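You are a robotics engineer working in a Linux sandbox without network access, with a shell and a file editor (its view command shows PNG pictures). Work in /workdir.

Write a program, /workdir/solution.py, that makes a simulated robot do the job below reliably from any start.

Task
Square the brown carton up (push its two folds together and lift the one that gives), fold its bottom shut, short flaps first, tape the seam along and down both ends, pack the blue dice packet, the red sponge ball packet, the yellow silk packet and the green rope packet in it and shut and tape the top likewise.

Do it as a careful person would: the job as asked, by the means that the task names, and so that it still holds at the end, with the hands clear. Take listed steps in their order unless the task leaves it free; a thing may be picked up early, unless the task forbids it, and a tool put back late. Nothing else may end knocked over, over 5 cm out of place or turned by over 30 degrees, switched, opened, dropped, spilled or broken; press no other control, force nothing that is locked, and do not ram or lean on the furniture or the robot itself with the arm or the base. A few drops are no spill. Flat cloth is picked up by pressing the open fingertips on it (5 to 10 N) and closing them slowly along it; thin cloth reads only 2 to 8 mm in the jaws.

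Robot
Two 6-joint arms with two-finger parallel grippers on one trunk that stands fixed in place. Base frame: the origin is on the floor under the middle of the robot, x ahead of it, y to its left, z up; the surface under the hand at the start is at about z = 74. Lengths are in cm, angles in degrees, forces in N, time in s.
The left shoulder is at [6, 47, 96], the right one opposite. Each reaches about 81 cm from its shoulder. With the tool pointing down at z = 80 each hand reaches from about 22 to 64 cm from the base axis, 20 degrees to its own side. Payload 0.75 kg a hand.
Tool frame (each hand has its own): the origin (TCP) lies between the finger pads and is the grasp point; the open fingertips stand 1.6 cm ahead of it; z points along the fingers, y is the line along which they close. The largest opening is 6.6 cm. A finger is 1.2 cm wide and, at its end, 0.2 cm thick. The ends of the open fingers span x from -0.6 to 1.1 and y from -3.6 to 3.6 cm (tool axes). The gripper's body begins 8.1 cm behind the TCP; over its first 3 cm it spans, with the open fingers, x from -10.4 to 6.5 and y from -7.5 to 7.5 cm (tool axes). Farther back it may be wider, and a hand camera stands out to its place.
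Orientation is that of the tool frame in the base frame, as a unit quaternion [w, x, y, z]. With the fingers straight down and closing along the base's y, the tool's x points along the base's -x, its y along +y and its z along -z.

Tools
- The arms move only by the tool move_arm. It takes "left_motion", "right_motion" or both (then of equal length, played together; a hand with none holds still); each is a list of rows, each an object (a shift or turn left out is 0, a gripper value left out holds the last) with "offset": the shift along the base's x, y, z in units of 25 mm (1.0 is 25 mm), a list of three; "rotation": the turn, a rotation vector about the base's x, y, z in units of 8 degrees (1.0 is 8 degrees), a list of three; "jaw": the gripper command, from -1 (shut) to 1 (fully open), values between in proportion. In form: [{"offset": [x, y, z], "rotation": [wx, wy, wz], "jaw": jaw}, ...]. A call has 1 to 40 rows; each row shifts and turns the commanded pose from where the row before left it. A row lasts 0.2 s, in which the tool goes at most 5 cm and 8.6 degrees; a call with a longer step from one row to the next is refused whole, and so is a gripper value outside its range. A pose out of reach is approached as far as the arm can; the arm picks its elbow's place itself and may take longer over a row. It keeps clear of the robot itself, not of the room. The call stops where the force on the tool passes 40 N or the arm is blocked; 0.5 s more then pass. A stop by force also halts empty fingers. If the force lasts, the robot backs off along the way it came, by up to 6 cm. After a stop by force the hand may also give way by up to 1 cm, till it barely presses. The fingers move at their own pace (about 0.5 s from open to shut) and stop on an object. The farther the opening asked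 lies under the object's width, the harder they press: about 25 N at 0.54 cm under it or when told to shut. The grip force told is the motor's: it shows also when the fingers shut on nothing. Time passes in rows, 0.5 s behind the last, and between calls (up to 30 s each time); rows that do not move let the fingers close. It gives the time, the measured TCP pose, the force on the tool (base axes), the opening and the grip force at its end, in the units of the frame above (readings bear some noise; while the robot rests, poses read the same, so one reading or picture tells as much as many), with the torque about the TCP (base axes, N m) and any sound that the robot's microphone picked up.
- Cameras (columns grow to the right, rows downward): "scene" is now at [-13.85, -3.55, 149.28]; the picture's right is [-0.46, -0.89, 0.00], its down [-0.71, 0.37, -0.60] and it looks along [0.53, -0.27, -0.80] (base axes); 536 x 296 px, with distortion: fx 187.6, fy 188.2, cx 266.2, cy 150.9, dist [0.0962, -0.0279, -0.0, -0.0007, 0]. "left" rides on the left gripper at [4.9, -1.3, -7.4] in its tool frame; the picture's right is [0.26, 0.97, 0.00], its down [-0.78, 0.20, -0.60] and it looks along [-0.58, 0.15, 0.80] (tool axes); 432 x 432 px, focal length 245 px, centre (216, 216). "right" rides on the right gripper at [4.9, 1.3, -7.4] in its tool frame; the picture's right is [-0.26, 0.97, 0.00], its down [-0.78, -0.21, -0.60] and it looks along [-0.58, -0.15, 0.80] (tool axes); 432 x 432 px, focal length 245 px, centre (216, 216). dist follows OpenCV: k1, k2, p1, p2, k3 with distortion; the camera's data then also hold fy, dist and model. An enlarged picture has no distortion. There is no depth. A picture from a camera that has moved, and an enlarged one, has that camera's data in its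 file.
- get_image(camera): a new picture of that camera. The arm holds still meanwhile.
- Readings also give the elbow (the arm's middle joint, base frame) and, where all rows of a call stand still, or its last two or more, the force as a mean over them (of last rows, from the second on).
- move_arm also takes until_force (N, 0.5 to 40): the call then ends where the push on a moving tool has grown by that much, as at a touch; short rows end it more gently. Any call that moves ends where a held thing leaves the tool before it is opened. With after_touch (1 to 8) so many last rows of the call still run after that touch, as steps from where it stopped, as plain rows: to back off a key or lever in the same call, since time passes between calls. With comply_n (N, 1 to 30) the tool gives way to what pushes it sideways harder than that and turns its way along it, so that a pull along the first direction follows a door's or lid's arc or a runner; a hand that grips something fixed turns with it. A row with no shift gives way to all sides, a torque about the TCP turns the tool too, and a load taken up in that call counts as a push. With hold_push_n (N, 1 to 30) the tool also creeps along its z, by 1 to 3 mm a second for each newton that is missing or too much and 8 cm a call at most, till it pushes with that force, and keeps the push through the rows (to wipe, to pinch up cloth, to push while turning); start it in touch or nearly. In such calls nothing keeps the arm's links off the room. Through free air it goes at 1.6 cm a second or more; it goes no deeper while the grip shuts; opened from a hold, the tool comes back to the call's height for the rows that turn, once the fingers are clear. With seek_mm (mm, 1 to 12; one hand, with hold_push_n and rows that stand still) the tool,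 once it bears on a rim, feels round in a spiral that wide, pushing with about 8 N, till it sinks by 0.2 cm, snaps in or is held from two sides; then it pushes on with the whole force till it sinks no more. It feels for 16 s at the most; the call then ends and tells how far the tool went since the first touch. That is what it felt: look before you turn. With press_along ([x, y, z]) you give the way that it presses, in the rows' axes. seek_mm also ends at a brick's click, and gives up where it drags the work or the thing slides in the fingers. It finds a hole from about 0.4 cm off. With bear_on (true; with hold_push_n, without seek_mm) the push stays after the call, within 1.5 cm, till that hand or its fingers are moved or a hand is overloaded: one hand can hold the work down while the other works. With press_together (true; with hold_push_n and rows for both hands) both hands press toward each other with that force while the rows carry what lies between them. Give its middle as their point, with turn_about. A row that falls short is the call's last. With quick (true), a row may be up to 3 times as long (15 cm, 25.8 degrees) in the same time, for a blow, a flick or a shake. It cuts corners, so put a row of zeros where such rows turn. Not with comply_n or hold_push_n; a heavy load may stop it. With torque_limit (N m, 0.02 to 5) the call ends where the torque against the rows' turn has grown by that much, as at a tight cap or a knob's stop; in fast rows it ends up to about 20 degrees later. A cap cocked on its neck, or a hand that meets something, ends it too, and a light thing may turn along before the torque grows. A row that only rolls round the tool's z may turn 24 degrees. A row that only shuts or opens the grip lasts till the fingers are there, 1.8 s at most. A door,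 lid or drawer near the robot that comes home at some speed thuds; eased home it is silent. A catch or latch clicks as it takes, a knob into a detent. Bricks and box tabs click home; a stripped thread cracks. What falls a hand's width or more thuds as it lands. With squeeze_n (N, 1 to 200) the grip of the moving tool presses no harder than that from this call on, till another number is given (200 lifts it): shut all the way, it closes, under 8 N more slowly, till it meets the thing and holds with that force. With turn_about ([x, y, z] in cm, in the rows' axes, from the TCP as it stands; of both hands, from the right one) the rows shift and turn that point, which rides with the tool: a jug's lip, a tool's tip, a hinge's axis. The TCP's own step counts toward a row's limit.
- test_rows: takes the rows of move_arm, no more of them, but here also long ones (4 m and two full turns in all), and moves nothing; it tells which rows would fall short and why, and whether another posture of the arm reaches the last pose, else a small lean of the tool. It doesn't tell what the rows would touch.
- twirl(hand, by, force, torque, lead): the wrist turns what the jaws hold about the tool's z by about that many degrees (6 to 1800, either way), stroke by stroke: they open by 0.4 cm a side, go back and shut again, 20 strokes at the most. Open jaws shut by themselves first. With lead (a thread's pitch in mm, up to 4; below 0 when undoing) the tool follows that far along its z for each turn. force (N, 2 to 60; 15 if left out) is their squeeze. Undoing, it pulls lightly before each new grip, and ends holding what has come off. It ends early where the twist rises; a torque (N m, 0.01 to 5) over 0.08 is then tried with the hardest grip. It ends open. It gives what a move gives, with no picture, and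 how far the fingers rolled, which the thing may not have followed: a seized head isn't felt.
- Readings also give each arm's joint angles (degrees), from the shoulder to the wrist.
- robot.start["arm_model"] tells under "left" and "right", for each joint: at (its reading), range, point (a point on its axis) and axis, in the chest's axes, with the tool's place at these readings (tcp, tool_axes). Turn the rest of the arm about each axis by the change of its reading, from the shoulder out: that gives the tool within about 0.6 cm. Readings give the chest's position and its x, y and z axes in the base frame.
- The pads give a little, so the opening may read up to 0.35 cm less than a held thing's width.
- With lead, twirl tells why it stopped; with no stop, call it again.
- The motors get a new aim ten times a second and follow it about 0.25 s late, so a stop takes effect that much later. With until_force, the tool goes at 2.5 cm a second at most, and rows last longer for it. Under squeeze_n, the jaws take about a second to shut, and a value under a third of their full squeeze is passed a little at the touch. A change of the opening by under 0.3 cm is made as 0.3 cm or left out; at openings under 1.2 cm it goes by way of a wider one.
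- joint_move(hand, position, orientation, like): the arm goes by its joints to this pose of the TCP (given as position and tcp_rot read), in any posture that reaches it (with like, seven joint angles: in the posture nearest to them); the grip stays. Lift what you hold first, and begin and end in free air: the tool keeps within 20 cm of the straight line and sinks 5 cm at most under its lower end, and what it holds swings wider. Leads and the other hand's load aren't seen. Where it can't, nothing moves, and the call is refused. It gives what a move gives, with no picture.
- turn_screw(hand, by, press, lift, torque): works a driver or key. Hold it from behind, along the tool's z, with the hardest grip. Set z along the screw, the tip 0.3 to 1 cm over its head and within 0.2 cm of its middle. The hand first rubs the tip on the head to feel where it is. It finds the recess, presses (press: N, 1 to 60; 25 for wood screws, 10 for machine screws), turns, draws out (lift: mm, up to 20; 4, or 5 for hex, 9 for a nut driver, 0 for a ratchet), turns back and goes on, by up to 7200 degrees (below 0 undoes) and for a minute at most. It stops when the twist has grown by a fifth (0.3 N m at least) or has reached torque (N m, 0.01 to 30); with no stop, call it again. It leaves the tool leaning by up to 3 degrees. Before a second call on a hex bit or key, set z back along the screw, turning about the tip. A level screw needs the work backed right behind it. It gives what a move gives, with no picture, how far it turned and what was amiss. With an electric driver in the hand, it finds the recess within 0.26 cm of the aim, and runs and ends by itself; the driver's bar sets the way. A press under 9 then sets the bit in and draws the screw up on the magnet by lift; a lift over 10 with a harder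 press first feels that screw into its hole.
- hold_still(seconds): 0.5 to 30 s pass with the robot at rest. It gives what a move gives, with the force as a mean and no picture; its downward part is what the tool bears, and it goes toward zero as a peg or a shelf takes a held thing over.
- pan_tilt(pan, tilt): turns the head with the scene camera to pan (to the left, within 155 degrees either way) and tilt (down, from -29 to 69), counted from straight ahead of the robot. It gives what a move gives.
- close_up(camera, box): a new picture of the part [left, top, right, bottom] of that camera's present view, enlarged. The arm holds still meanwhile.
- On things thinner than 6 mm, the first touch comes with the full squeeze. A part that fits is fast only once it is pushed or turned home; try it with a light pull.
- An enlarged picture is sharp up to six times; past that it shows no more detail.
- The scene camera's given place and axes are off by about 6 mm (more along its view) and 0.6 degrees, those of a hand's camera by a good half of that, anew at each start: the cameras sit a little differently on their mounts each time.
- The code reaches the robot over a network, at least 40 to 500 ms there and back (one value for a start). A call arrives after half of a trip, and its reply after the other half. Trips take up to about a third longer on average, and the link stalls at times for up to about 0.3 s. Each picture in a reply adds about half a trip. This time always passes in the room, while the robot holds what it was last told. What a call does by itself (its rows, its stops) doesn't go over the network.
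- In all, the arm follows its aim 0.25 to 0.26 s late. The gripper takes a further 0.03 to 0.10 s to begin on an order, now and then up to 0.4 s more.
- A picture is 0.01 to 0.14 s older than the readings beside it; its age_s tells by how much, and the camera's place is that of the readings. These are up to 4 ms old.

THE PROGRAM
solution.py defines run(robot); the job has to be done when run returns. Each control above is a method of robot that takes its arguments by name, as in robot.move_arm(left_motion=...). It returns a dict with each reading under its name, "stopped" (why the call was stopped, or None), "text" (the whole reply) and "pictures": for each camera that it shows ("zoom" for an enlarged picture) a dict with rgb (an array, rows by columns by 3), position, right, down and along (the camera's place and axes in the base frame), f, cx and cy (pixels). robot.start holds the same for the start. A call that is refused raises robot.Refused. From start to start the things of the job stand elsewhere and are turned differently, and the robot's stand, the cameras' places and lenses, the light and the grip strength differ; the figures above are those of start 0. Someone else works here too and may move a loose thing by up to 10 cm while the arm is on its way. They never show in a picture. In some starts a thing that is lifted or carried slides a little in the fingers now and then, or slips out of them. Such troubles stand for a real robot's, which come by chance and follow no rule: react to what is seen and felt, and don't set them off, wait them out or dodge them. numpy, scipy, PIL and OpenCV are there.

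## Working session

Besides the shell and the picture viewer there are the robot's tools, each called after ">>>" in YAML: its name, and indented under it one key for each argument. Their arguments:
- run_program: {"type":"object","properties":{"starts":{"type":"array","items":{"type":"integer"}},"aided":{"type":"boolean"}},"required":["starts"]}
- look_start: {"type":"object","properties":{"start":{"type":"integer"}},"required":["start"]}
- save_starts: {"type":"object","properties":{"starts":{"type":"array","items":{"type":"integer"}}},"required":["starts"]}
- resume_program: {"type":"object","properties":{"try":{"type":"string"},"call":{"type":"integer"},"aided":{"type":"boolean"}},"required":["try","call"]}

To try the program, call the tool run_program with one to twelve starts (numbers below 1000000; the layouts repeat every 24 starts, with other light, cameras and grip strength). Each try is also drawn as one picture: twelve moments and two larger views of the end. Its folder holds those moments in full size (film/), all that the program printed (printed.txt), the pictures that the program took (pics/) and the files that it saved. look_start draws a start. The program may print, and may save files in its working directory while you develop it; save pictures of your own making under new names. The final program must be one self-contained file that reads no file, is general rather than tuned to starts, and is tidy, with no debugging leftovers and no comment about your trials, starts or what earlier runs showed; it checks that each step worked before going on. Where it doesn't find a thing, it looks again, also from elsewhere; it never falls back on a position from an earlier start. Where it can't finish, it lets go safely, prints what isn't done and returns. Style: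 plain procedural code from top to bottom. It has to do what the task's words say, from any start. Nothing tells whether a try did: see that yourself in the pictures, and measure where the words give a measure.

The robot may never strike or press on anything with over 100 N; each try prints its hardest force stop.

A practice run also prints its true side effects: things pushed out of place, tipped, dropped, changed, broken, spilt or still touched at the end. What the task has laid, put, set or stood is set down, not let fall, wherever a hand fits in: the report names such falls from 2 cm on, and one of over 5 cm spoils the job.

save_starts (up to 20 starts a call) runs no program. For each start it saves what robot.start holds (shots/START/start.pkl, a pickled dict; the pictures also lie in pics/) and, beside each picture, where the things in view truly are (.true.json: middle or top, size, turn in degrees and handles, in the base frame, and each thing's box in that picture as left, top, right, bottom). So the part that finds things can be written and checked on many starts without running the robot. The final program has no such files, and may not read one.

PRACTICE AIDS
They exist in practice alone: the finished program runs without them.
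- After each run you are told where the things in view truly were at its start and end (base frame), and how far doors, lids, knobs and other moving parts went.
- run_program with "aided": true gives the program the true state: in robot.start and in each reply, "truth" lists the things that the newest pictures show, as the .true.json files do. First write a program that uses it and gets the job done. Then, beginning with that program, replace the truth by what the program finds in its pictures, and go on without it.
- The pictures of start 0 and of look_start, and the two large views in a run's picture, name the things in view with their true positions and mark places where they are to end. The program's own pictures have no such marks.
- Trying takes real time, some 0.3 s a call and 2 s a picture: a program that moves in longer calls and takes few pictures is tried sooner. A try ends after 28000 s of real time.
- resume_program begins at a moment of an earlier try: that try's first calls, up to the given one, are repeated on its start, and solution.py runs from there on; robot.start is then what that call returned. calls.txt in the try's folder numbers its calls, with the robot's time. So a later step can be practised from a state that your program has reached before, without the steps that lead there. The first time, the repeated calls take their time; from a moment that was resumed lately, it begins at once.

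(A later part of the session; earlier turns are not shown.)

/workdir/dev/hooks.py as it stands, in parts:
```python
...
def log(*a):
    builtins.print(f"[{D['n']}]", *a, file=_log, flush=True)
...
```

>>> run_program:
  starts: [4,9,13,15,10,19]
  aided: true

```text
start 4: the program ran to its end; ended at 317 s after 183 calls; force stops 2, the hardest at 40 N; side effects: none; picture: runs/055_start4/film.png
truly, at the start (base frame, cm): blue dice packet middle [50.9, 4.5, 76.0], turned 3.0 degrees; brown carton inside top [34.7, -18.7, 81.8], turned -8.0 degrees; red sponge ball packet middle [45.3, 11.0, 76.5], turned -2.0 degrees; yellow silk packet middle [50.3, 17.6, 75.8], turned 2.0 degrees; green rope packet middle [46.2, 23.8, 76.3], turned -3.0 degrees; brown carton left bottom flap middle [30.7, -22.3, 74.8], turned to 0.0 degrees (shut 90.0, open 0.0); brown carton front bottom flap middle [34.1, -23.1, 74.2], turned to 0.0 degrees (shut 90.0, open 0.0); brown carton left wall middle [31.8, -13.9, 74.8], turned to 2.0 degrees (shut 90.0, open 0.0); brown carton back bottom flap middle [49.0, -25.1, 75.1], turned to 0.0 degrees (shut 90.0, open 0.0); brown carton back wall middle [50.2, -16.3, 75.1], turned to 178.0 degrees (shut 90.0, open 0.0); brown carton left top flap middle [33.0, -5.4, 74.8], turned to 0.0 degrees (shut 90.0, open 0.0); brown carton front top flap middle [36.5, -5.5, 74.2], turned to 0.0 degrees (shut 90.0, open 0.0); brown carton back top flap middle [51.3, -7.5, 75.1], turned to 0.0 degrees (shut 90.0, open 0.0); red tape gun middle [44.4, -43.8, 76.9], turned 17.0 degrees; stock tray middle [48.3, 14.0, 74.6], turned 0.0 degrees; carton leaflet middle [74.7, -12.8, 87.3], turned -89.0 degrees
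truly, at the end (base frame, cm): brown carton middle [31.2, -15.3, 74.2], turned -46.0 degrees; blue dice packet middle [50.9, 4.5, 76.0], turned 3.0 degrees; brown carton inside top [28.0, -18.4, 81.8], turned -46.0 degrees; red sponge ball packet middle [45.3, 11.0, 76.5], turned -2.0 degrees; yellow silk packet middle [50.3, 17.6, 75.8], turned 2.0 degrees; green rope packet middle [46.2, 23.8, 76.3], turned -3.0 degrees; red tape gun middle [44.5, -51.3, 76.9], turned 17.0 degrees; brown carton back bottom flap middle [35.1, -32.3, 75.1], turned to 0.4 degrees (shut 90.0, open 0.0); brown carton back wall middle [41.5, -26.1, 75.1], turned to 178.0 degrees (shut 90.0, open 0.0); red t-shirt middle [59.4, 42.7, 79.0], its own corners (two of the hem, then the upper outer ends) [[55.1, 32.8, 74.6], [56.9, 36.0, 74.5], [63.4, 33.0, 77.4], [61.9, 33.0, 74.8]], the middle of its top edge [61.6, 48.5, 82.3], 12% lying open; brown carton front bottom flap middle [24.8, -21.4, 74.2], turned to 0.2 degrees (shut 90.0, open 0.0); washing basket middle [60.0, 43.0, 78.2], turned -180.0 degrees
truly, parts that move: brown carton left bottom flap turns from 90 (shut) to 0 (open) degrees: 0 at the start, 0 to 0 on the way, 0 at the end; brown carton front bottom flap turns from 90 (shut) to 0 (open) degrees: 0 at the start, 0 to 0.2 on the way, 0.2 at the end; brown carton left wall turns from 90 (shut) to 0 (open) degrees: 2 at the start, 2 to 2 on the way, 2 at the end; brown carton back bottom flap turns from 90 (shut) to 0 (open) degrees: 0 at the start, 0 to 0.4 on the way, 0.4 at the end; brown carton back wall turns from 90 (shut) to 0 (open) degrees: 178 at the start, 178 to 178 on the way, 178 at the end; brown carton left top flap turns from 90 (shut) to 0 (open) degrees: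 0 at the start, 0 to 0 on the way, 0 at the end; brown carton front top flap turns from 90 (shut) to 0 (open) degrees: 0 at the start, 0 to 0.1 on the way, 0.1 at the end; brown carton back top flap turns from 90 (shut) to 0 (open) degrees: 0 at the start, 0 to 0 on the way, 0 at the end

start 9: the program ran to its end; ended at 285 s after 171 calls; force stops 3, the hardest at 40 N; side effects: none; picture: runs/055_start9/film.png
truly, at the start (base frame, cm): blue dice packet middle [61.9, 8.3, 76.0], turned 106.0 degrees; brown carton inside top [43.5, -22.0, 81.8], turned -90.0 degrees; red sponge ball packet middle [56.8, 1.5, 76.5], turned 101.0 degrees; yellow silk packet middle [49.2, 4.8, 75.8], turned 105.0 degrees; green rope packet middle [44.1, -0.5, 76.3], turned 100.0 degrees; brown carton back bottom flap middle [39.1, -37.0, 75.1], turned to 0.0 degrees (shut 90.0, open 0.0); brown carton back wall middle [48.0, -37.0, 75.1], turned to 178.0 degrees (shut 90.0, open 0.0); brown carton back top flap middle [56.9, -37.0, 75.1], turned to 0.0 degrees (shut 90.0, open 0.0); brown carton front bottom flap middle [39.1, -22.0, 74.2], turned to 0.0 degrees (shut 90.0, open 0.0); brown carton left bottom flap middle [39.5, -18.5, 74.8], turned to 0.0 degrees (shut 90.0, open 0.0); brown carton left wall middle [48.0, -18.5, 74.8], turned to 2.0 degrees (shut 90.0, open 0.0); red tape gun middle [56.0, -58.0, 76.9], turned 10.0 degrees; brown carton front top flap middle [56.9, -22.0, 74.2], turned to 0.0 degrees (shut 90.0, open 0.0); brown carton left top flap middle [56.5, -18.5, 74.8], turned to 0.0 degrees (shut 90.0, open 0.0)
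truly, at the end (base frame, cm): brown carton middle [40.8, -22.7, 74.2], turned -84.0 degrees; blue dice packet middle [61.9, 8.3, 76.0], turned 106.0 degrees; brown carton inside top [36.4, -23.2, 81.8], turned -84.0 degrees; red sponge ball packet middle [56.8, 1.5, 76.5], turned 101.0 degrees; yellow silk packet middle [49.2, 4.8, 75.8], turned 105.0 degrees; green rope packet middle [44.1, -0.5, 76.3], turned 100.0 degrees; brown carton right bottom flap middle [34.5, -42.1, 74.4], turned to -0.0 degrees (shut 90.0, open 0.0); brown carton back bottom flap middle [33.7, -38.6, 75.1], turned to 0.1 degrees (shut 90.0, open 0.0); brown carton back wall middle [42.5, -37.6, 75.1], turned to 178.0 degrees (shut 90.0, open 0.0); red tape gun middle [55.5, -61.4, 76.9], turned 8.0 degrees; brown carton back top flap middle [51.3, -36.6, 75.1], turned to 0.2 degrees (shut 90.0, open 0.0); brown carton front bottom flap middle [32.0, -23.7, 74.2], turned to 0.1 degrees (shut 90.0, open 0.0)
truly, parts that move: brown carton back bottom flap turns from 90 (shut) to 0 (open) degrees: 0 at the start, 0 to 0.1 on the way, 0.1 at the end; brown carton back wall turns from 90 (shut) to 0 (open) degrees: 178 at the start, 178 to 178 on the way, 178 at the end; brown carton back top flap turns from 90 (shut) to 0 (open) degrees: 0 at the start, 0 to 0.2 on the way, 0.2 at the end; brown carton front bottom flap turns from 90 (shut) to 0 (open) degrees: 0 at the start, 0 to 0.1 on the way, 0.1 at the end; brown carton left bottom flap turns from 90 (shut) to 0 (open) degrees: 0 at the start, 0 to 0 on the way, 0 at the end; brown carton left wall turns from 90 (shut) to 0 (open) degrees: 2 at the start, 2 to 2 on the way, 2 at the end; brown carton front top flap turns from 90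 (shut) to 0 (open) degrees: 0 at the start, 0 to 0.1 on the way, 0.1 at the end; brown carton left top flap turns from 90 (shut) to 0 (open) degrees: 0 at the start, 0 to 0 on the way, 0 at the end

start 13: the program ran to its end; ended at 305 s after 165 calls; force stops 5, the hardest at 46 N; side effects: none; picture: runs/055_start13/film.png
truly, at the start (base frame, cm): brown carton middle [39.6, -15.5, 74.2], turned -116.0 degrees; blue dice packet middle [47.8, 17.9, 76.0], turned 108.0 degrees; brown carton inside top [35.6, -13.6, 81.8], turned -116.0 degrees; red sponge ball packet middle [42.9, 11.0, 76.5], turned 103.0 degrees; yellow silk packet middle [35.2, 14.1, 75.8], turned 107.0 degrees; green rope packet middle [30.2, 8.7, 76.3], turned 102.0 degrees; stock tray middle [39.2, 13.1, 74.6], turned 105.0 degrees; brown carton left wall middle [41.1, -12.4, 74.8], turned to 2.0 degrees (shut 90.0, open 0.0); brown carton back wall middle [33.0, -29.0, 75.1], turned to 178.0 degrees (shut 90.0, open 0.0); brown carton front bottom flap middle [31.6, -11.6, 74.2], turned to 0.0 degrees (shut 90.0, open 0.0); brown carton left bottom flap middle [33.5, -8.6, 74.8], turned to 0.0 degrees (shut 90.0, open 0.0); brown carton front top flap middle [47.5, -19.5, 74.2], turned to 0.0 degrees (shut 90.0, open 0.0); brown carton left top flap middle [48.7, -16.1, 74.8], turned to 0.0 degrees (shut 90.0, open 0.0); brown carton back bottom flap middle [25.0, -25.1, 75.1], turned to 0.0 degrees (shut 90.0, open 0.0); brown carton back top flap middle [40.9, -32.9, 75.1], turned to 0.0 degrees (shut 90.0, open 0.0); red tape gun middle [48.1, -45.7, 76.9], turned 9.0 degrees
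truly, at the end (base frame, cm): brown carton middle [39.4, -14.5, 74.2], turned -114.0 degrees; blue dice packet middle [47.8, 17.9, 76.0], turned 108.0 degrees; brown carton inside top [35.4, -12.8, 81.8], turned -114.0 degrees; red sponge ball packet middle [42.9, 11.0, 76.5], turned 103.0 degrees; yellow silk packet middle [35.2, 14.1, 75.8], turned 107.0 degrees; green rope packet middle [30.2, 8.7, 76.3], turned 102.0 degrees; brown carton right wall middle [32.0, -31.5, 74.4], turned to 2.0 degrees (shut 90.0, open 0.0); brown carton right top flap middle [39.8, -34.9, 74.5], turned to 0.2 degrees (shut 90.0, open 0.0); red tape gun middle [48.2, -52.3, 76.9], turned 15.0 degrees; brown carton back wall middle [33.4, -28.3, 75.1], turned to 178.0 degrees (shut 90.0, open 0.0); brown carton back top flap middle [41.5, -31.8, 75.1], turned to 0.1 degrees (shut 90.0, open 0.0); brown carton back bottom flap middle [25.3, -24.7, 75.1], turned to 0.1 degrees (shut 90.0, open 0.0); red t-shirt middle [59.4, 42.7, 79.0], its own corners (two of the hem, then the upper outer ends) [[55.1, 32.8, 74.6], [56.9, 36.0, 74.5], [63.4, 33.0, 77.4], [61.9, 33.0, 74.8]], the middle of its top edge [61.6, 48.5, 82.3], 12% lying open; washing basket middle [60.0, 43.0, 78.2], turned -180.0 degrees
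truly, parts that move: brown carton left wall turns from 90 (shut) to 0 (open) degrees: 2 at the start, 2 to 2 on the way, 2 at the end; brown carton back wall turns from 90 (shut) to 0 (open) degrees: 178 at the start, 178 to 178 on the way, 178 at the end; brown carton front bottom flap turns from 90 (shut) to 0 (open) degrees: 0 at the start, 0 to 0.1 on the way, 0.1 at the end; brown carton left bottom flap turns from 90 (shut) to 0 (open) degrees: 0 at the start, 0 to 0 on the way, 0 at the end; brown carton front top flap turns from 90 (shut) to 0 (open) degrees: 0 at the start, 0 to 0.1 on the way, 0.1 at the end; brown carton left top flap turns from 90 (shut) to 0 (open) degrees: 0 at the start, 0 to 0 on the way, 0 at the end; brown carton back bottom flap turns from 90 (shut) to 0 (open) degrees: 0 at the start, 0 to 0.1 on the way, 0.1 at the end; brown carton back top flap turns from 90 (shut) to 0 (open) degrees: 0 at the start, 0 to 0.1 on the way, 0.1 at the end

start 15: the program ran to its end; ended at 327 s after 204 calls; force stops 0; side effects: none; picture: runs/055_start15/film.png
truly, at the start (base frame, cm): blue dice packet middle [34.6, 15.5, 76.0], turned -94.0 degrees; brown carton inside top [40.4, -18.8, 81.8], turned 16.0 degrees; red sponge ball packet middle [41.8, 20.2, 76.5], turned -99.0 degrees; yellow silk packet middle [47.7, 14.4, 75.8], turned -95.0 degrees; green rope packet middle [54.3, 17.6, 76.3], turned -100.0 degrees; brown carton left bottom flap middle [38.1, -23.6, 74.8], turned to 0.0 degrees (shut 90.0, open 0.0); brown carton front bottom flap middle [41.5, -23.0, 74.2], turned to 0.0 degrees (shut 90.0, open 0.0); brown carton left wall middle [35.8, -15.4, 74.8], turned to 2.0 degrees (shut 90.0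, open 0.0); brown carton left top flap middle [33.5, -7.2, 74.8], turned to 0.0 degrees (shut 90.0, open 0.0); brown carton back bottom flap middle [56.0, -19.0, 75.1], turned to 0.0 degrees (shut 90.0, open 0.0); brown carton front top flap middle [36.8, -5.9, 74.2], turned to 0.0 degrees (shut 90.0, open 0.0); brown carton back wall middle [53.6, -10.4, 75.1], turned to 178.0 degrees (shut 90.0, open 0.0); brown carton back top flap middle [51.2, -1.9, 75.1], turned to 0.0 degrees (shut 90.0, open 0.0); red tape gun middle [48.3, -48.2, 76.9], turned 16.0 degrees; stock tray middle [44.4, 16.8, 74.6], turned -97.0 degrees
truly, at the end (base frame, cm): blue dice packet middle [34.6, 15.5, 76.0], turned -94.0 degrees; brown carton inside top [33.4, -14.3, 81.8], turned -23.0 degrees; red sponge ball packet middle [41.8, 20.2, 76.5], turned -99.0 degrees; yellow silk packet middle [47.7, 14.4, 75.8], turned -95.0 degrees; green rope packet middle [54.3, 17.6, 76.3], turned -100.0 degrees; red tape gun middle [48.3, -48.2, 76.9], turned 16.0 degrees; brown carton back bottom flap middle [45.5, -24.2, 75.1], turned to 0.4 degrees (shut 90.0, open 0.0); brown carton front bottom flap middle [31.7, -18.3, 74.2], turned to 0.2 degrees (shut 90.0, open 0.0); brown carton left bottom flap middle [28.6, -16.6, 74.8], turned to 0.0 degrees (shut 90.0, open 0.0)
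truly, parts that move: brown carton left bottom flap turns from 90 (shut) to 0 (open) degrees: 0 at the start, 0 to 0 on the way, 0 at the end; brown carton front bottom flap turns from 90 (shut) to 0 (open) degrees: 0 at the start, 0 to 0.2 on the way, 0.2 at the end; brown carton left wall turns from 90 (shut) to 0 (open) degrees: 2 at the start, 2 to 2 on the way, 2 at the end; brown carton left top flap turns from 90 (shut) to 0 (open) degrees: 0 at the start, 0 to 0 on the way, 0 at the end; brown carton back bottom flap turns from 90 (shut) to 0 (open) degrees: 0 at the start, 0 to 0.5 on the way, 0.4 at the end; brown carton front top flap turns from 90 (shut) to 0 (open) degrees: 0 at the start, 0 to 0.1 on the way, 0.1 at the end; brown carton back wall turns from 90 (shut) to 0 (open) degrees: 178 at the start, 178 to 178 on the way, 178 at the end; brown carton back top flap turns from 90 (shut) to 0 (open) degrees: 0 at the start, 0 to 0 on the way, 0 at the end

start 10: the program ran to its end; ended at 213 s after 131 calls; force stops 1, the hardest at 40 N; side effects: none; picture: runs/055_start10/film.png
truly, at the start (base frame, cm): brown carton middle [47.6, -25.3, 74.2], turned -85.0 degrees; blue dice packet middle [46.0, 5.7, 76.0], turned -91.0 degrees; brown carton inside top [43.1, -25.6, 81.8], turned -85.0 degrees; red sponge ball packet middle [52.9, 10.8, 76.5], turned -96.0 degrees; yellow silk packet middle [59.1, 5.4, 75.8], turned -92.0 degrees; green rope packet middle [65.6, 9.0, 76.3], turned -97.0 degrees; brown carton left bottom flap middle [38.8, -22.5, 74.8], turned to 0.0 degrees (shut 90.0, open 0.0); stock tray middle [55.7, 7.6, 74.6], turned -94.0 degrees; brown carton front bottom flap middle [38.7, -26.0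, 74.2], turned to 0.0 degrees (shut 90.0, open 0.0); brown carton left wall middle [47.3, -21.8, 74.8], turned to 2.0 degrees (shut 90.0, open 0.0); brown carton back bottom flap middle [39.9, -40.9, 75.1], turned to 0.0 degrees (shut 90.0, open 0.0); brown carton back wall middle [48.8, -40.2, 75.1], turned to 178.0 degrees (shut 90.0, open 0.0); brown carton left top flap middle [55.8, -21.1, 74.8], turned to 0.0 degrees (shut 90.0, open 0.0); brown carton front top flap middle [56.4, -24.6, 74.2], turned to 0.0 degrees (shut 90.0, open 0.0); brown carton back top flap middle [57.7, -39.5, 75.1], turned to 0.0 degrees (shut 90.0, open 0.0)
truly, at the end (base frame, cm): brown carton middle [44.5, -16.4, 74.2], turned -85.0 degrees; blue dice packet middle [45.6, 6.9, 76.0], turned -95.0 degrees; brown carton inside top [40.1, -16.7, 81.8], turned -85.0 degrees; red sponge ball packet middle [52.9, 10.8, 76.5], turned -96.0 degrees; yellow silk packet middle [59.1, 5.4, 75.8], turned -92.0 degrees; green rope packet middle [65.6, 9.0, 76.3], turned -97.0 degrees; brown carton right bottom flap middle [37.6, -35.4, 75.9], turned to 0.1 degrees (shut 90.0, open 0.0); brown carton back bottom flap middle [36.9, -31.7, 77.9], turned to 0.1 degrees (shut 90.0, open 0.0); brown carton right wall middle [46.0, -34.7, 75.9], turned to 12.9 degrees (shut 90.0, open 0.0); brown carton back wall middle [45.7, -30.9, 77.9], turned to 167.1 degrees (shut 90.0, open 0.0); red tape gun middle [57.3, -57.9, 76.9], turned 10.0 degrees; brown carton back top flap middle [54.6, -30.2, 77.9], turned to 0.0 degrees (shut 90.0, open 0.0)
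truly, parts that move: brown carton left bottom flap turns from 90 (shut) to 0 (open) degrees: 0 at the start, 0 to 0.1 on the way, 0.1 at the end; brown carton front bottom flap turns from 90 (shut) to 0 (open) degrees: 0 at the start, 0 to 0.8 on the way, 0.8 at the end; brown carton left wall turns from 90 (shut) to 0 (open) degrees: 2 at the start, 2 to 49.5 on the way, 12.9 at the end; brown carton back bottom flap turns from 90 (shut) to 0 (open) degrees: 0 at the start, 0 to 0.1 on the way, 0.1 at the end; brown carton back wall turns from 90 (shut) to 0 (open) degrees: 178 at the start, 130.5 to 178 on the way, 167.1 at the end; brown carton left top flap turns from 90 (shut) to 0 (open) degrees: 0 at the start, 0 to 0 on the way, 0 at the end; brown carton front top flap turns from 90 (shut) to 0 (open) degrees: 0 at the start, 0 to 0.4 on the way, 0.4 at the end; brown carton back top flap turns from 90 (shut) to 0 (open) degrees: 0 at the start, 0 to 0 on the way, 0 at the end

start 19: the program ran to its end; ended at 275 s after 145 calls; force stops 4, the hardest at 44 N; side effects: none; picture: runs/055_start19/film.png
truly, at the start (base frame, cm): blue dice packet middle [39.4, 4.4, 76.0], turned 0.0 degrees; brown carton inside top [40.4, -22.9, 81.8], turned -111.0 degrees; red sponge ball packet middle [34.2, 11.1, 76.5], turned -5.0 degrees; yellow silk packet middle [39.5, 17.5, 75.8], turned -1.0 degrees; green rope packet middle [35.8, 23.8, 76.3], turned -6.0 degrees; brown carton left wall middle [45.8, -21.2, 74.8], turned to 2.0 degrees (shut 90.0, open 0.0); brown carton left top flap middle [53.8, -24.3, 74.8], turned to 0.0 degrees (shut 90.0, open 0.0); brown carton front top flap middle [52.8, -27.7, 74.2], turned to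 0.0 degrees (shut 90.0, open 0.0); brown carton back wall middle [39.1, -38.5, 75.1], turned to 178.0 degrees (shut 90.0, open 0.0); brown carton left bottom flap middle [37.9, -18.2, 74.8], turned to 0.0 degrees (shut 90.0, open 0.0); brown carton front bottom flap middle [36.3, -21.3, 74.2], turned to 0.0 degrees (shut 90.0, open 0.0); brown carton back top flap middle [47.4, -41.7, 75.1], turned to 0.0 degrees (shut 90.0, open 0.0); brown carton back bottom flap middle [30.9, -35.3, 75.1], turned to 0.0 degrees (shut 90.0, open 0.0); stock tray middle [37.3, 14.0, 74.6], turned -3.0 degrees; red tape gun middle [51.3, -58.0, 76.9], turned 11.0 degrees; carton leaflet middle [79.9, -16.7, 87.3], turned -84.0 degrees
truly, at the end (base frame, cm): brown carton middle [43.6, -23.7, 74.2], turned -102.0 degrees; blue dice packet middle [39.4, 4.4, 76.0], turned 0.0 degrees; brown carton inside top [39.3, -22.8, 81.8], turned -102.0 degrees; red sponge ball packet middle [34.2, 11.1, 76.5], turned -5.0 degrees; yellow silk packet middle [39.5, 17.5, 75.8], turned -1.0 degrees; green rope packet middle [35.8, 23.8, 76.3], turned -6.0 degrees; brown carton right bottom flap middle [31.4, -40.0, 74.4], turned to 0.0 degrees (shut 90.0, open 0.0); brown carton back bottom flap middle [31.7, -36.5, 75.1], turned to 0.0 degrees (shut 90.0, open 0.0); brown carton back wall middle [40.4, -38.4, 75.1], turned to 178.0 degrees (shut 90.0, open 0.0); red tape gun middle [51.3, -58.0, 76.9], turned 11.0 degrees; brown carton back top flap middle [49.1, -40.3, 75.1], turned to 0.0 degrees (shut 90.0, open 0.0); brown carton front bottom flap middle [34.9, -21.8, 74.2], turned to 0.0 degrees (shut 90.0, open 0.0)
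truly, parts that move: brown carton left wall turns from 90 (shut) to 0 (open) degrees: 2 at the start, 2 to 2 on the way, 2 at the end; brown carton left top flap turns from 90 (shut) to 0 (open) degrees: 0 at the start, 0 to 0 on the way, 0 at the end; brown carton front top flap turns from 90 (shut) to 0 (open) degrees: 0 at the start, 0 to 0.1 on the way, 0.1 at the end; brown carton back wall turns from 90 (shut) to 0 (open) degrees: 178 at the start, 178 to 178 on the way, 178 at the end; brown carton left bottom flap turns from 90 (shut) to 0 (open) degrees: 0 at the start, 0 to 0.4 on the way, 0.4 at the end; brown carton front bottom flap turns from 90 (shut) to 0 (open) degrees: 0 at the start, 0 to 0.1 on the way, 0 at the end; brown carton back top flap turns from 90 (shut) to 0 (open) degrees: 0 at the start, 0 to 0 on the way, 0 at the end; brown carton back bottom flap turns from 90 (shut) to 0 (open) degrees: 0 at the start, 0 to 0 on the way, 0 at the end
```

```bash
cd /workdir; cat > logs.sh <<'EOF'
#!/bin/bash
# usage: logs.sh [run] [grep -v pattern]
n=${1:-$(ls /workdir/runs | tail -1 | cut -c1-3)}
for d in /workdir/runs/${n}_*; do echo "== $(basename $d)"; grep -v -E "${2:-####}" $d/log.txt | cut -c1-${W:-190}; tail -n ${P:-4} $d/printed.txt | grep -v -i 'hardest\|^$'; done
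EOF
chmod +x logs.sh; ./logs.sh
```

```text
== 055_start10
[56] cal [-1.4  0.3 -0.2  2.  -1.  -0.3 -2.4 -0.1  0.5  4.4  2.2 -1.1  0.4  1.1 -0.6 -0.2 -0.2 -1.4] 0.25
[59] gun [ 58.1 -58.6  76.9] 353 err [-1.3 -0.1] -1
[61] blue [45.7  5.4 76. ] 90 err [-0.3 -0.3] 1
[63] red [52.7 10.3 76.5] 90 err [-0.2 -0.5] 6
[65] yellow [59.2  4.6 75.8] 77 err [ 0.1 -0.8] -11
[67] green [65.3  8.3 76.3] 89 err [-0.3 -0.7] 6
[68] edge 32.0 rim -4.48664685705671
[68]      T stock tray [55.7, 7.6, 74.6] yaw=-94.0 tilt=0
[70] gun [ 58.1 -58.6  76.9] 353 err [-1.3 -0.1] -1
[87] gun [ 56.  -57.9  76.9] 9 err [-1.3 -0. ] -1
[89] flat [ 47.4 -33.   74.7] 274 err [-0.8 -0.2] -1
[96] touch right True tip z 75.07
[108] flat [ 45.2 -25.9  74.7] 277 err [-0.8 -0.3] -1
[115] touch left True tip z 73.71
[117] touch right True tip z 73.88
[121]   STOP stopped in row 8 (left hand): the force on the tool passed its limit at 40 N (the readings are from after the stop); the commanded pose is now the mea move push_folds
[121]   >> left hand out of reach, approached as far as the arm can: row 7 (row 7: joint 2 at its end (1 is at the shoulder); short by 0.4 cm and 0.0 degrees)
[122]   >> left hand out of reach, approached as far as the arm can: row 8 (row 8: joint 2 at its end (1 is at the shoulder); short by 0.8 cm and 1.0 degrees)
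[131]      A bbf=0 btf=0 bw=167 fbf=1 ftf=0 lbf=0 ltf=0 lw=13 rbf=0 [44.5, -16.4, 74.2] -85.0 0
== 055_start13
[55] cal [-0.2 -0.   0.1  0.5  1.6 -2.4 -0.1  0.2 -0.2  0.2  2.  -0.6 -0.7 -0.5 -0.1 -0.4  0.1  0.3] 0.24
[58] gun [ 47.6 -45.4  76.9] 8 err [-0.5  0.3] -1
[60] blue [47.  17.8 76. ] 107 err [-0.8 -0.1] -1
[62] red [42.4 11.  76.5] 103 err [-0.5  0. ] 0
[64] yellow [34.4 14.1 75.8] 106 err [-0.8 -0. ] -1
[66] green [29.6  8.7 76.3] 100 err [-0.6 -0. ] -2
[67] edge 21.5 rim -0.2840507164934767
[67]      T stock tray [39.2, 13.1, 74.6] yaw=105.0 tilt=0
[69] gun [ 47.6 -45.4  76.9] 8 err [-0.5  0.3] -1
[86] gun [ 47.6 -52.   76.9] 15 err [-0.6  0.3] 0
[88] flat [ 35.7 -22.2  74.7] 244 err [-0.6  0. ] 0
[95] touch right True tip z 75.25
[96]   STOP stopped in row 3 (right hand): the force on the tool passed its limit at 42 N (the readings are from after the stop); the commanded pose is now the me move follow
[101] flat [ 35.7 -22.2  74.7] 244 err [-0.6  0. ] 0
[108] touch right True tip z 75.27
[109]   STOP stopped in row 3 (right hand): the force on the tool passed its limit at 41 N (the readings are from after the stop); the commanded pose is now the me move follow
[114] flat [ 35.7 -22.1  74.7] 244 err [-0.6  0.1] 0
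[121] touch right True tip z 75.26
[122]   STOP stopped in row 3 (right hand): the force on the tool passed its limit at 42 N (the readings are from after the stop); the commanded pose is now the me move follow
[127] flat [ 35.7 -22.1  74.7] 244 err [-0.7  0.1] 0
[134] touch right True tip z 75.26
[135]   STOP stopped in row 3 (right hand): the force on the tool passed its limit at 41 N (the readings are from after the stop); the commanded pose is now the me move follow
[140] flat [ 35.8 -22.1  74.7] 244 err [-0.6  0. ] 0
[146]   >> left hand out of reach, approached as far as the arm can: row 1 (row 1: joint 2 at its end (1 is at the shoulder); short by 0.5 cm and 0.0 degrees)
[147]   >> left hand out of reach, approached as far as the arm can: row 4 (row 4: joint 2 at its end (1 is at the shoulder); short by 0.5 cm and 0.0 degrees)
[148]   >> left hand out of reach, approached as far as the arm can: row 3 (row 3: joint 2 at its end (1 is at the shoulder); short by 0.5 cm and 0.0 degrees)
[150] touch left True tip z 74.48
[152] touch right True tip z 73.98
[153]   >> left hand out of reach, approached as far as the arm can: row 6 (row 6: joint 2 at its end (1 is at the shoulder); short by 0.5 cm and 0.0 degrees)
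[154]   >> left hand out of reach, approached as far as the arm can: row 4 (row 4: joint 2 at its end (1 is at the shoulder); short by 0.4 cm and 0.0 degrees)
[155]   >> left hand out of reach, approached as far as the arm can: row 4 (row 4: joint 2 at its end (1 is at the shoulder); short by 0.3 cm and 0.0 degrees)
[156]   >> left hand out of reach, approached as far as the arm can: row 2 (row 2: joint 2 at its end (1 is at the shoulder); short by 0.7 cm and 0.0 degrees)
[157]   >> left hand out of reach, approached as far as the arm can: row 7 (row 7: joint 2 at its end (1 is at the shoulder); short by 0.8 cm and 1.0 degrees)
[160]   STOP stopped in row 15 (right hand): the force on the tool passed its limit at 46 N (the readings are from after the stop); the commanded pose is now the m move push_folds
[165]      A bbf=0 btf=0 bw=178 fbf=0 ftf=0 lbf=0 ltf=0 lw=2 rbf=-0 [39.4, -14.5, 74.2] -114.0 0
== 055_start15
[56] cal [-0.3 -0.1  0.   1.4 -0.3  2.9 -0.4 -0.2  0.4  1.7 -1.2 -2.8  0.1  0.1 -0.1  0.5 -0.2  0.2] 0.24
[59] gun [ 48.6 -47.6  76.9] 16 err [0.3 0.6] 0
[61] blue [34.8 15.8 76. ] 85 err [0.2 0.3] -1
[63] red [42.1 20.6 76.5] 80 err [0.3 0.4] -1
[65] yellow [47.7 14.5 75.8] 84 err [-0.   0.1] -1
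[67] green [54.4 18.  76.3] 80 err [0.1 0.4] 0
[68] edge 23.0 rim 5.153029271796624
[68]      T stock tray [44.4, 16.8, 74.6] yaw=-97.0 tilt=0
[70] flat [ 46.7 -12.2  74.7] 15 err [0.3 0.2] -1
[82] touch right True tip z 75.26
[104] flat [ 43.6 -12.4  74.7] 7 err [0.3 0.3] 0
[111] touch right True tip z 75.25
[131] flat [ 44.5 -12.4  74.7] 357 err [0.2 0.4] 0
[140] touch right True tip z 75.27
[159] flat [ 44.4 -13.3  74.7] 343 err [0.2 0.3] 0
[167] touch right True tip z 75.31
[185] flat [ 44.5 -13.6  74.7] 333 err [0.2 0.3] 0
[188]   >> left hand out of reach, approached as far as the arm can: row 1 (row 1: the arm would meet the robot's body; short by 1.1 cm and 0.0 degrees)
[189]   >> left hand out of reach, approached as far as the arm can: row 1 (row 1: the arm would meet the robot's body; short by 0.4 cm and 0.0 degrees)
[190]   >> left hand out of reach, approached as far as the arm can: row 1 (row 1: the arm would meet the robot's body; short by 0.4 cm and 0.0 degrees)
[190] touch left True tip z 79.91
[191] touch right False tip z 75.54
[196]   >> left hand out of reach, approached as far as the arm can: row 6 (row 6: joint 6 at its end (1 is at the shoulder); short by 0.5 cm and 3.0 degrees)
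[197]   >> left hand out of reach, approached as far as the arm can: row 2 (row 2: joint 6 at its end (1 is at the shoulder); short by 1.1 cm and 0.0 degrees)
[200]   >> right hand out of reach, approached as far as the arm can: row 1 (row 1: the arm is stretched; short by 0.9 cm and 0.0 degrees)
[204]      A bbf=0 btf=0 bw=178 fbf=0 ftf=0 lbf=0 ltf=0 lw=2 [35.2, -10.2, 74.2] -23.0 0
== 055_start19
[56] cal [-0.7  0.2 -0.8  0.9 -0.2  1.  -1.2 -0.5  0.3  2.   0.4 -2.3 -0.5  0.2  0.1 -0.3 -0.1 -0.6] 0.24
[59] gun [ 51.3 -58.   76.9] 10 err [-0. -0.] -1
[61] blue [39.8  4.3 76. ] 1 err [ 0.4 -0.1] 1
[63] red [34.7 11.3 76.5] 2 err [0.5 0.2] 7
[65] yellow [39.7 17.2 75.8] 0 err [ 0.2 -0.3] 1
[67] green [36.2 23.7 76.3] -5 err [ 0.4 -0.1] 1
[68] edge 24.0 rim 0.09897374026234296
[68]      T stock tray [37.3, 14.0, 74.6] yaw=-3.0 tilt=0
[70] flat [ 41.8 -31.7  74.7] 248 err [-0.1 -0.2] -1
[77] touch right True tip z 75.42
[78]   STOP stopped in row 3 (right hand): the force on the tool passed its limit at 41 N (the readings are from after the stop); the commanded pose is now the me move follow
[83] flat [ 41.8 -31.7  74.7] 248 err [-0.1 -0.2] -1
[90] touch right True tip z 75.39
[91]   STOP stopped in row 3 (right hand): the force on the tool passed its limit at 44 N (the readings are from after the stop); the commanded pose is now the me move follow
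[96] flat [ 41.8 -31.7  74.7] 248 err [-0.1 -0.2] -1
[103] touch right True tip z 75.41
[104]   STOP stopped in row 3 (right hand): the force on the tool passed its limit at 40 N (the readings are from after the stop); the commanded pose is now the me move follow
[109] flat [ 42.  -31.6  74.7] 248 err [ 0.1 -0.1] 0
[116] touch right True tip z 75.43
[117]   STOP stopped in row 3 (right hand): the force on the tool passed its limit at 41 N (the readings are from after the stop); the commanded pose is now the me move follow
[122] flat [ 42.1 -31.6  74.7] 248 err [ 0.1 -0.1] 0
[128]   >> left hand out of reach, approached as far as the arm can: row 6 (row 6: joint 2 at its end (1 is at the shoulder); short by 0.5 cm and 0.0 degrees)
[129]   >> left hand out of reach, approached as far as the arm can: row 3 (row 3: joint 2 at its end (1 is at the shoulder); short by 0.5 cm and 0.0 degrees)
[130]   >> left hand out of reach, approached as far as the arm can: row 3 (row 3: joint 2 at its end (1 is at the shoulder); short by 0.5 cm and 0.0 degrees)
[130] touch left True tip z 74.12
[132] touch right True tip z 74.20
[133]   >> left hand out of reach, approached as far as the arm can: row 7 (row 7: joint 2 at its end (1 is at the shoulder); short by 0.5 cm and 0.0 degrees)
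[137]   >> left hand out of reach, approached as far as the arm can: row 10 (row 10: joint 2 at its end (1 is at the shoulder); short by 0.7 cm and 3.0 degrees)
[145]      A bbf=0 btf=0 bw=178 fbf=0 ftf=0 lbf=0 ltf=0 lw=2 rbf=0 [43.6, -23.7, 74.2] -102.0 0
== 055_start4
[55] cal [-0.2 -0.2 -0.3  2.6  2.2  0.2  0.3 -0.4 -0.4  1.2 -1.  -2.  -0.3  0.3 -0.8 -0.   0.2  1.1] 0.24
[58] gun [ 45.6 -43.2  76.9] 17 err [1.2 0.6] 0
[60] blue [51.2  5.2 76. ] 4 err [0.3 0.7] 1
[62] red [45.6 11.8 76.5] 3 err [0.3 0.8] 5
[64] yellow [50.4 18.5 75.8] 5 err [0.1 0.9] 3
[66] green [46.3 24.6 76.3] 0 err [0.1 0.8] 3
[67] edge 22.5 rim 1.3288058477972413
[67]      T stock tray [48.3, 14.0, 74.6] yaw=0.0 tilt=0
[69] gun [ 45.6 -43.2  76.9] 17 err [1.2 0.6] 0
[86] gun [ 45.7 -50.8  76.9] 17 err [1.2 0.5] 0
[88] flat [ 43.4 -14.7  74.7] 353 err [0.7 0.6] 1
[95] touch right True tip z 75.66
[114] flat [ 39.3 -19.3  74.7] 332 err [0.5 0.3] 1
[122] touch right True tip z 75.57
[138] flat [ 36.5 -20.8  74.7] 315 err [0.6 0.3] 1
[145] touch right True tip z 75.60
[146]   STOP stopped in row 3 (right hand): the force on the tool passed its limit at 40 N (the readings are from after the stop); the commanded pose is now the me move follow
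[151] flat [ 36.7 -20.6  74.7] 315 err [0.6 0.4] 1
[158] touch right True tip z 75.59
[159]   STOP stopped in row 3 (right hand): the force on the tool passed its limit at 40 N (the readings are from after the stop); the commanded pose is now the me move follow
[164] flat [ 36.9 -20.4  74.7] 314 err [0.5 0.3] 0
[167]   >> left hand out of reach, approached as far as the arm can: row 1 (row 1: the arm would meet the robot's body; short by 1.0 cm and 0.0 degrees)
[168]   >> left hand out of reach, approached as far as the arm can: row 1 (row 1: the arm would meet the robot's body; short by 0.5 cm and 0.0 degrees)
[169]   >> left hand out of reach, approached as far as the arm can: row 1 (row 1: the arm would meet the robot's body; short by 0.5 cm and 0.0 degrees)
[169] touch left True tip z 80.13
[170] touch right False tip z 75.51
[171]   >> left hand out of reach, approached as far as the arm can: row 2 (row 2: the arm would meet the robot's body; short by 0.4 cm and 0.0 degrees)
[174]   >> left hand out of reach, approached as far as the arm can: row 1 (row 1: the arm would meet the robot's body; short by 0.4 cm and 0.0 degrees)
[175]   >> left hand out of reach, approached as far as the arm can: row 18 (row 18: joint 6 at its end (1 is at the shoulder); short by 0.4 cm and 3.0 degrees)
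[176]   >> left hand out of reach, approached as far as the arm can: row 2 (row 2: joint 6 at its end (1 is at the shoulder); short by 1.0 cm and 0.0 degrees)
[183]      A bbf=0 btf=0 bw=178 fbf=0 ftf=0 lbf=0 ltf=0 lw=2 [31.2, -15.3, 74.2] -46.0 0
== 055_start9
[55] cal [-0.8 -0.3  0.   3.   1.2  0.9 -0.1 -0.2 -0.5  1.   1.4 -2.6 -0.7  0.2 -0.1  0.2 -0.9 -0.2] 0.25
[58] gun [ 56.5 -57.8  76.9] 9 err [0.5 0.2] -1
[60] blue [61.8  8.6 76. ] 105 err [-0.1  0.3] -1
[62] red [57.1  1.8 76.5] 101 err [0.3 0.3] 0
[64] yellow [49.   5.  75.8] 105 err [-0.2  0.2] 0
[66] green [44.1 -0.2 76.3] 101 err [-0.   0.3] 1
[67] edge 28.0 rim -9.187724913887147
[67]      T stock tray [53.2, 3.7, 74.6] yaw=103.0 tilt=0
[69] gun [ 56.5 -57.8  76.9] 9 err [0.5 0.2] -1
[86] gun [ 55.9 -61.2  76.9] 8 err [0.4 0.2] 0
[88] flat [ 48.  -29.4  74.7] 270 err [0.  0.1] 0
[95] touch right True tip z 75.63
[107] flat [ 41.2 -30.   74.7] 275 err [-0.1  0.2] 0
[114] touch right True tip z 75.57
[115]   STOP stopped in row 3 (right hand): the force on the tool passed its limit at 40 N (the readings are from after the stop); the commanded pose is now the me move follow
[120] flat [ 41.4 -30.   74.7] 275 err [-0.1  0.1] 0
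[127] touch right True tip z 75.58
[128]   STOP stopped in row 3 (right hand): the force on the tool passed its limit at 40 N (the readings are from after the stop); the commanded pose is now the me move follow
[133] flat [ 41.5 -30.   74.7] 275 err [0.  0.1] 0
[140] touch right True tip z 75.56
[141]   STOP stopped in row 3 (right hand): the force on the tool passed its limit at 40 N (the readings are from after the stop); the commanded pose is now the me move follow
[146] flat [ 41.5 -29.9  74.7] 274 err [-0.1  0.2] 0
[156] touch left True tip z 74.38
[158] touch right True tip z 74.36
[162]   >> left hand out of reach, approached as far as the arm can: row 4 (row 4: joint 2 at its end (1 is at the shoulder); short by 0.5 cm and 0.0 degrees)
[163]   >> left hand out of reach, approached as far as the arm can: row 4 (row 4: joint 2 at its end (1 is at the shoulder); short by 0.8 cm and 1.0 degrees)
[171]      A bbf=0 btf=0 bw=178 fbf=0 ftf=0 lbf=0 ltf=0 lw=2 rbf=0 [40.8, -22.7, 74.2] -84.0 0
```

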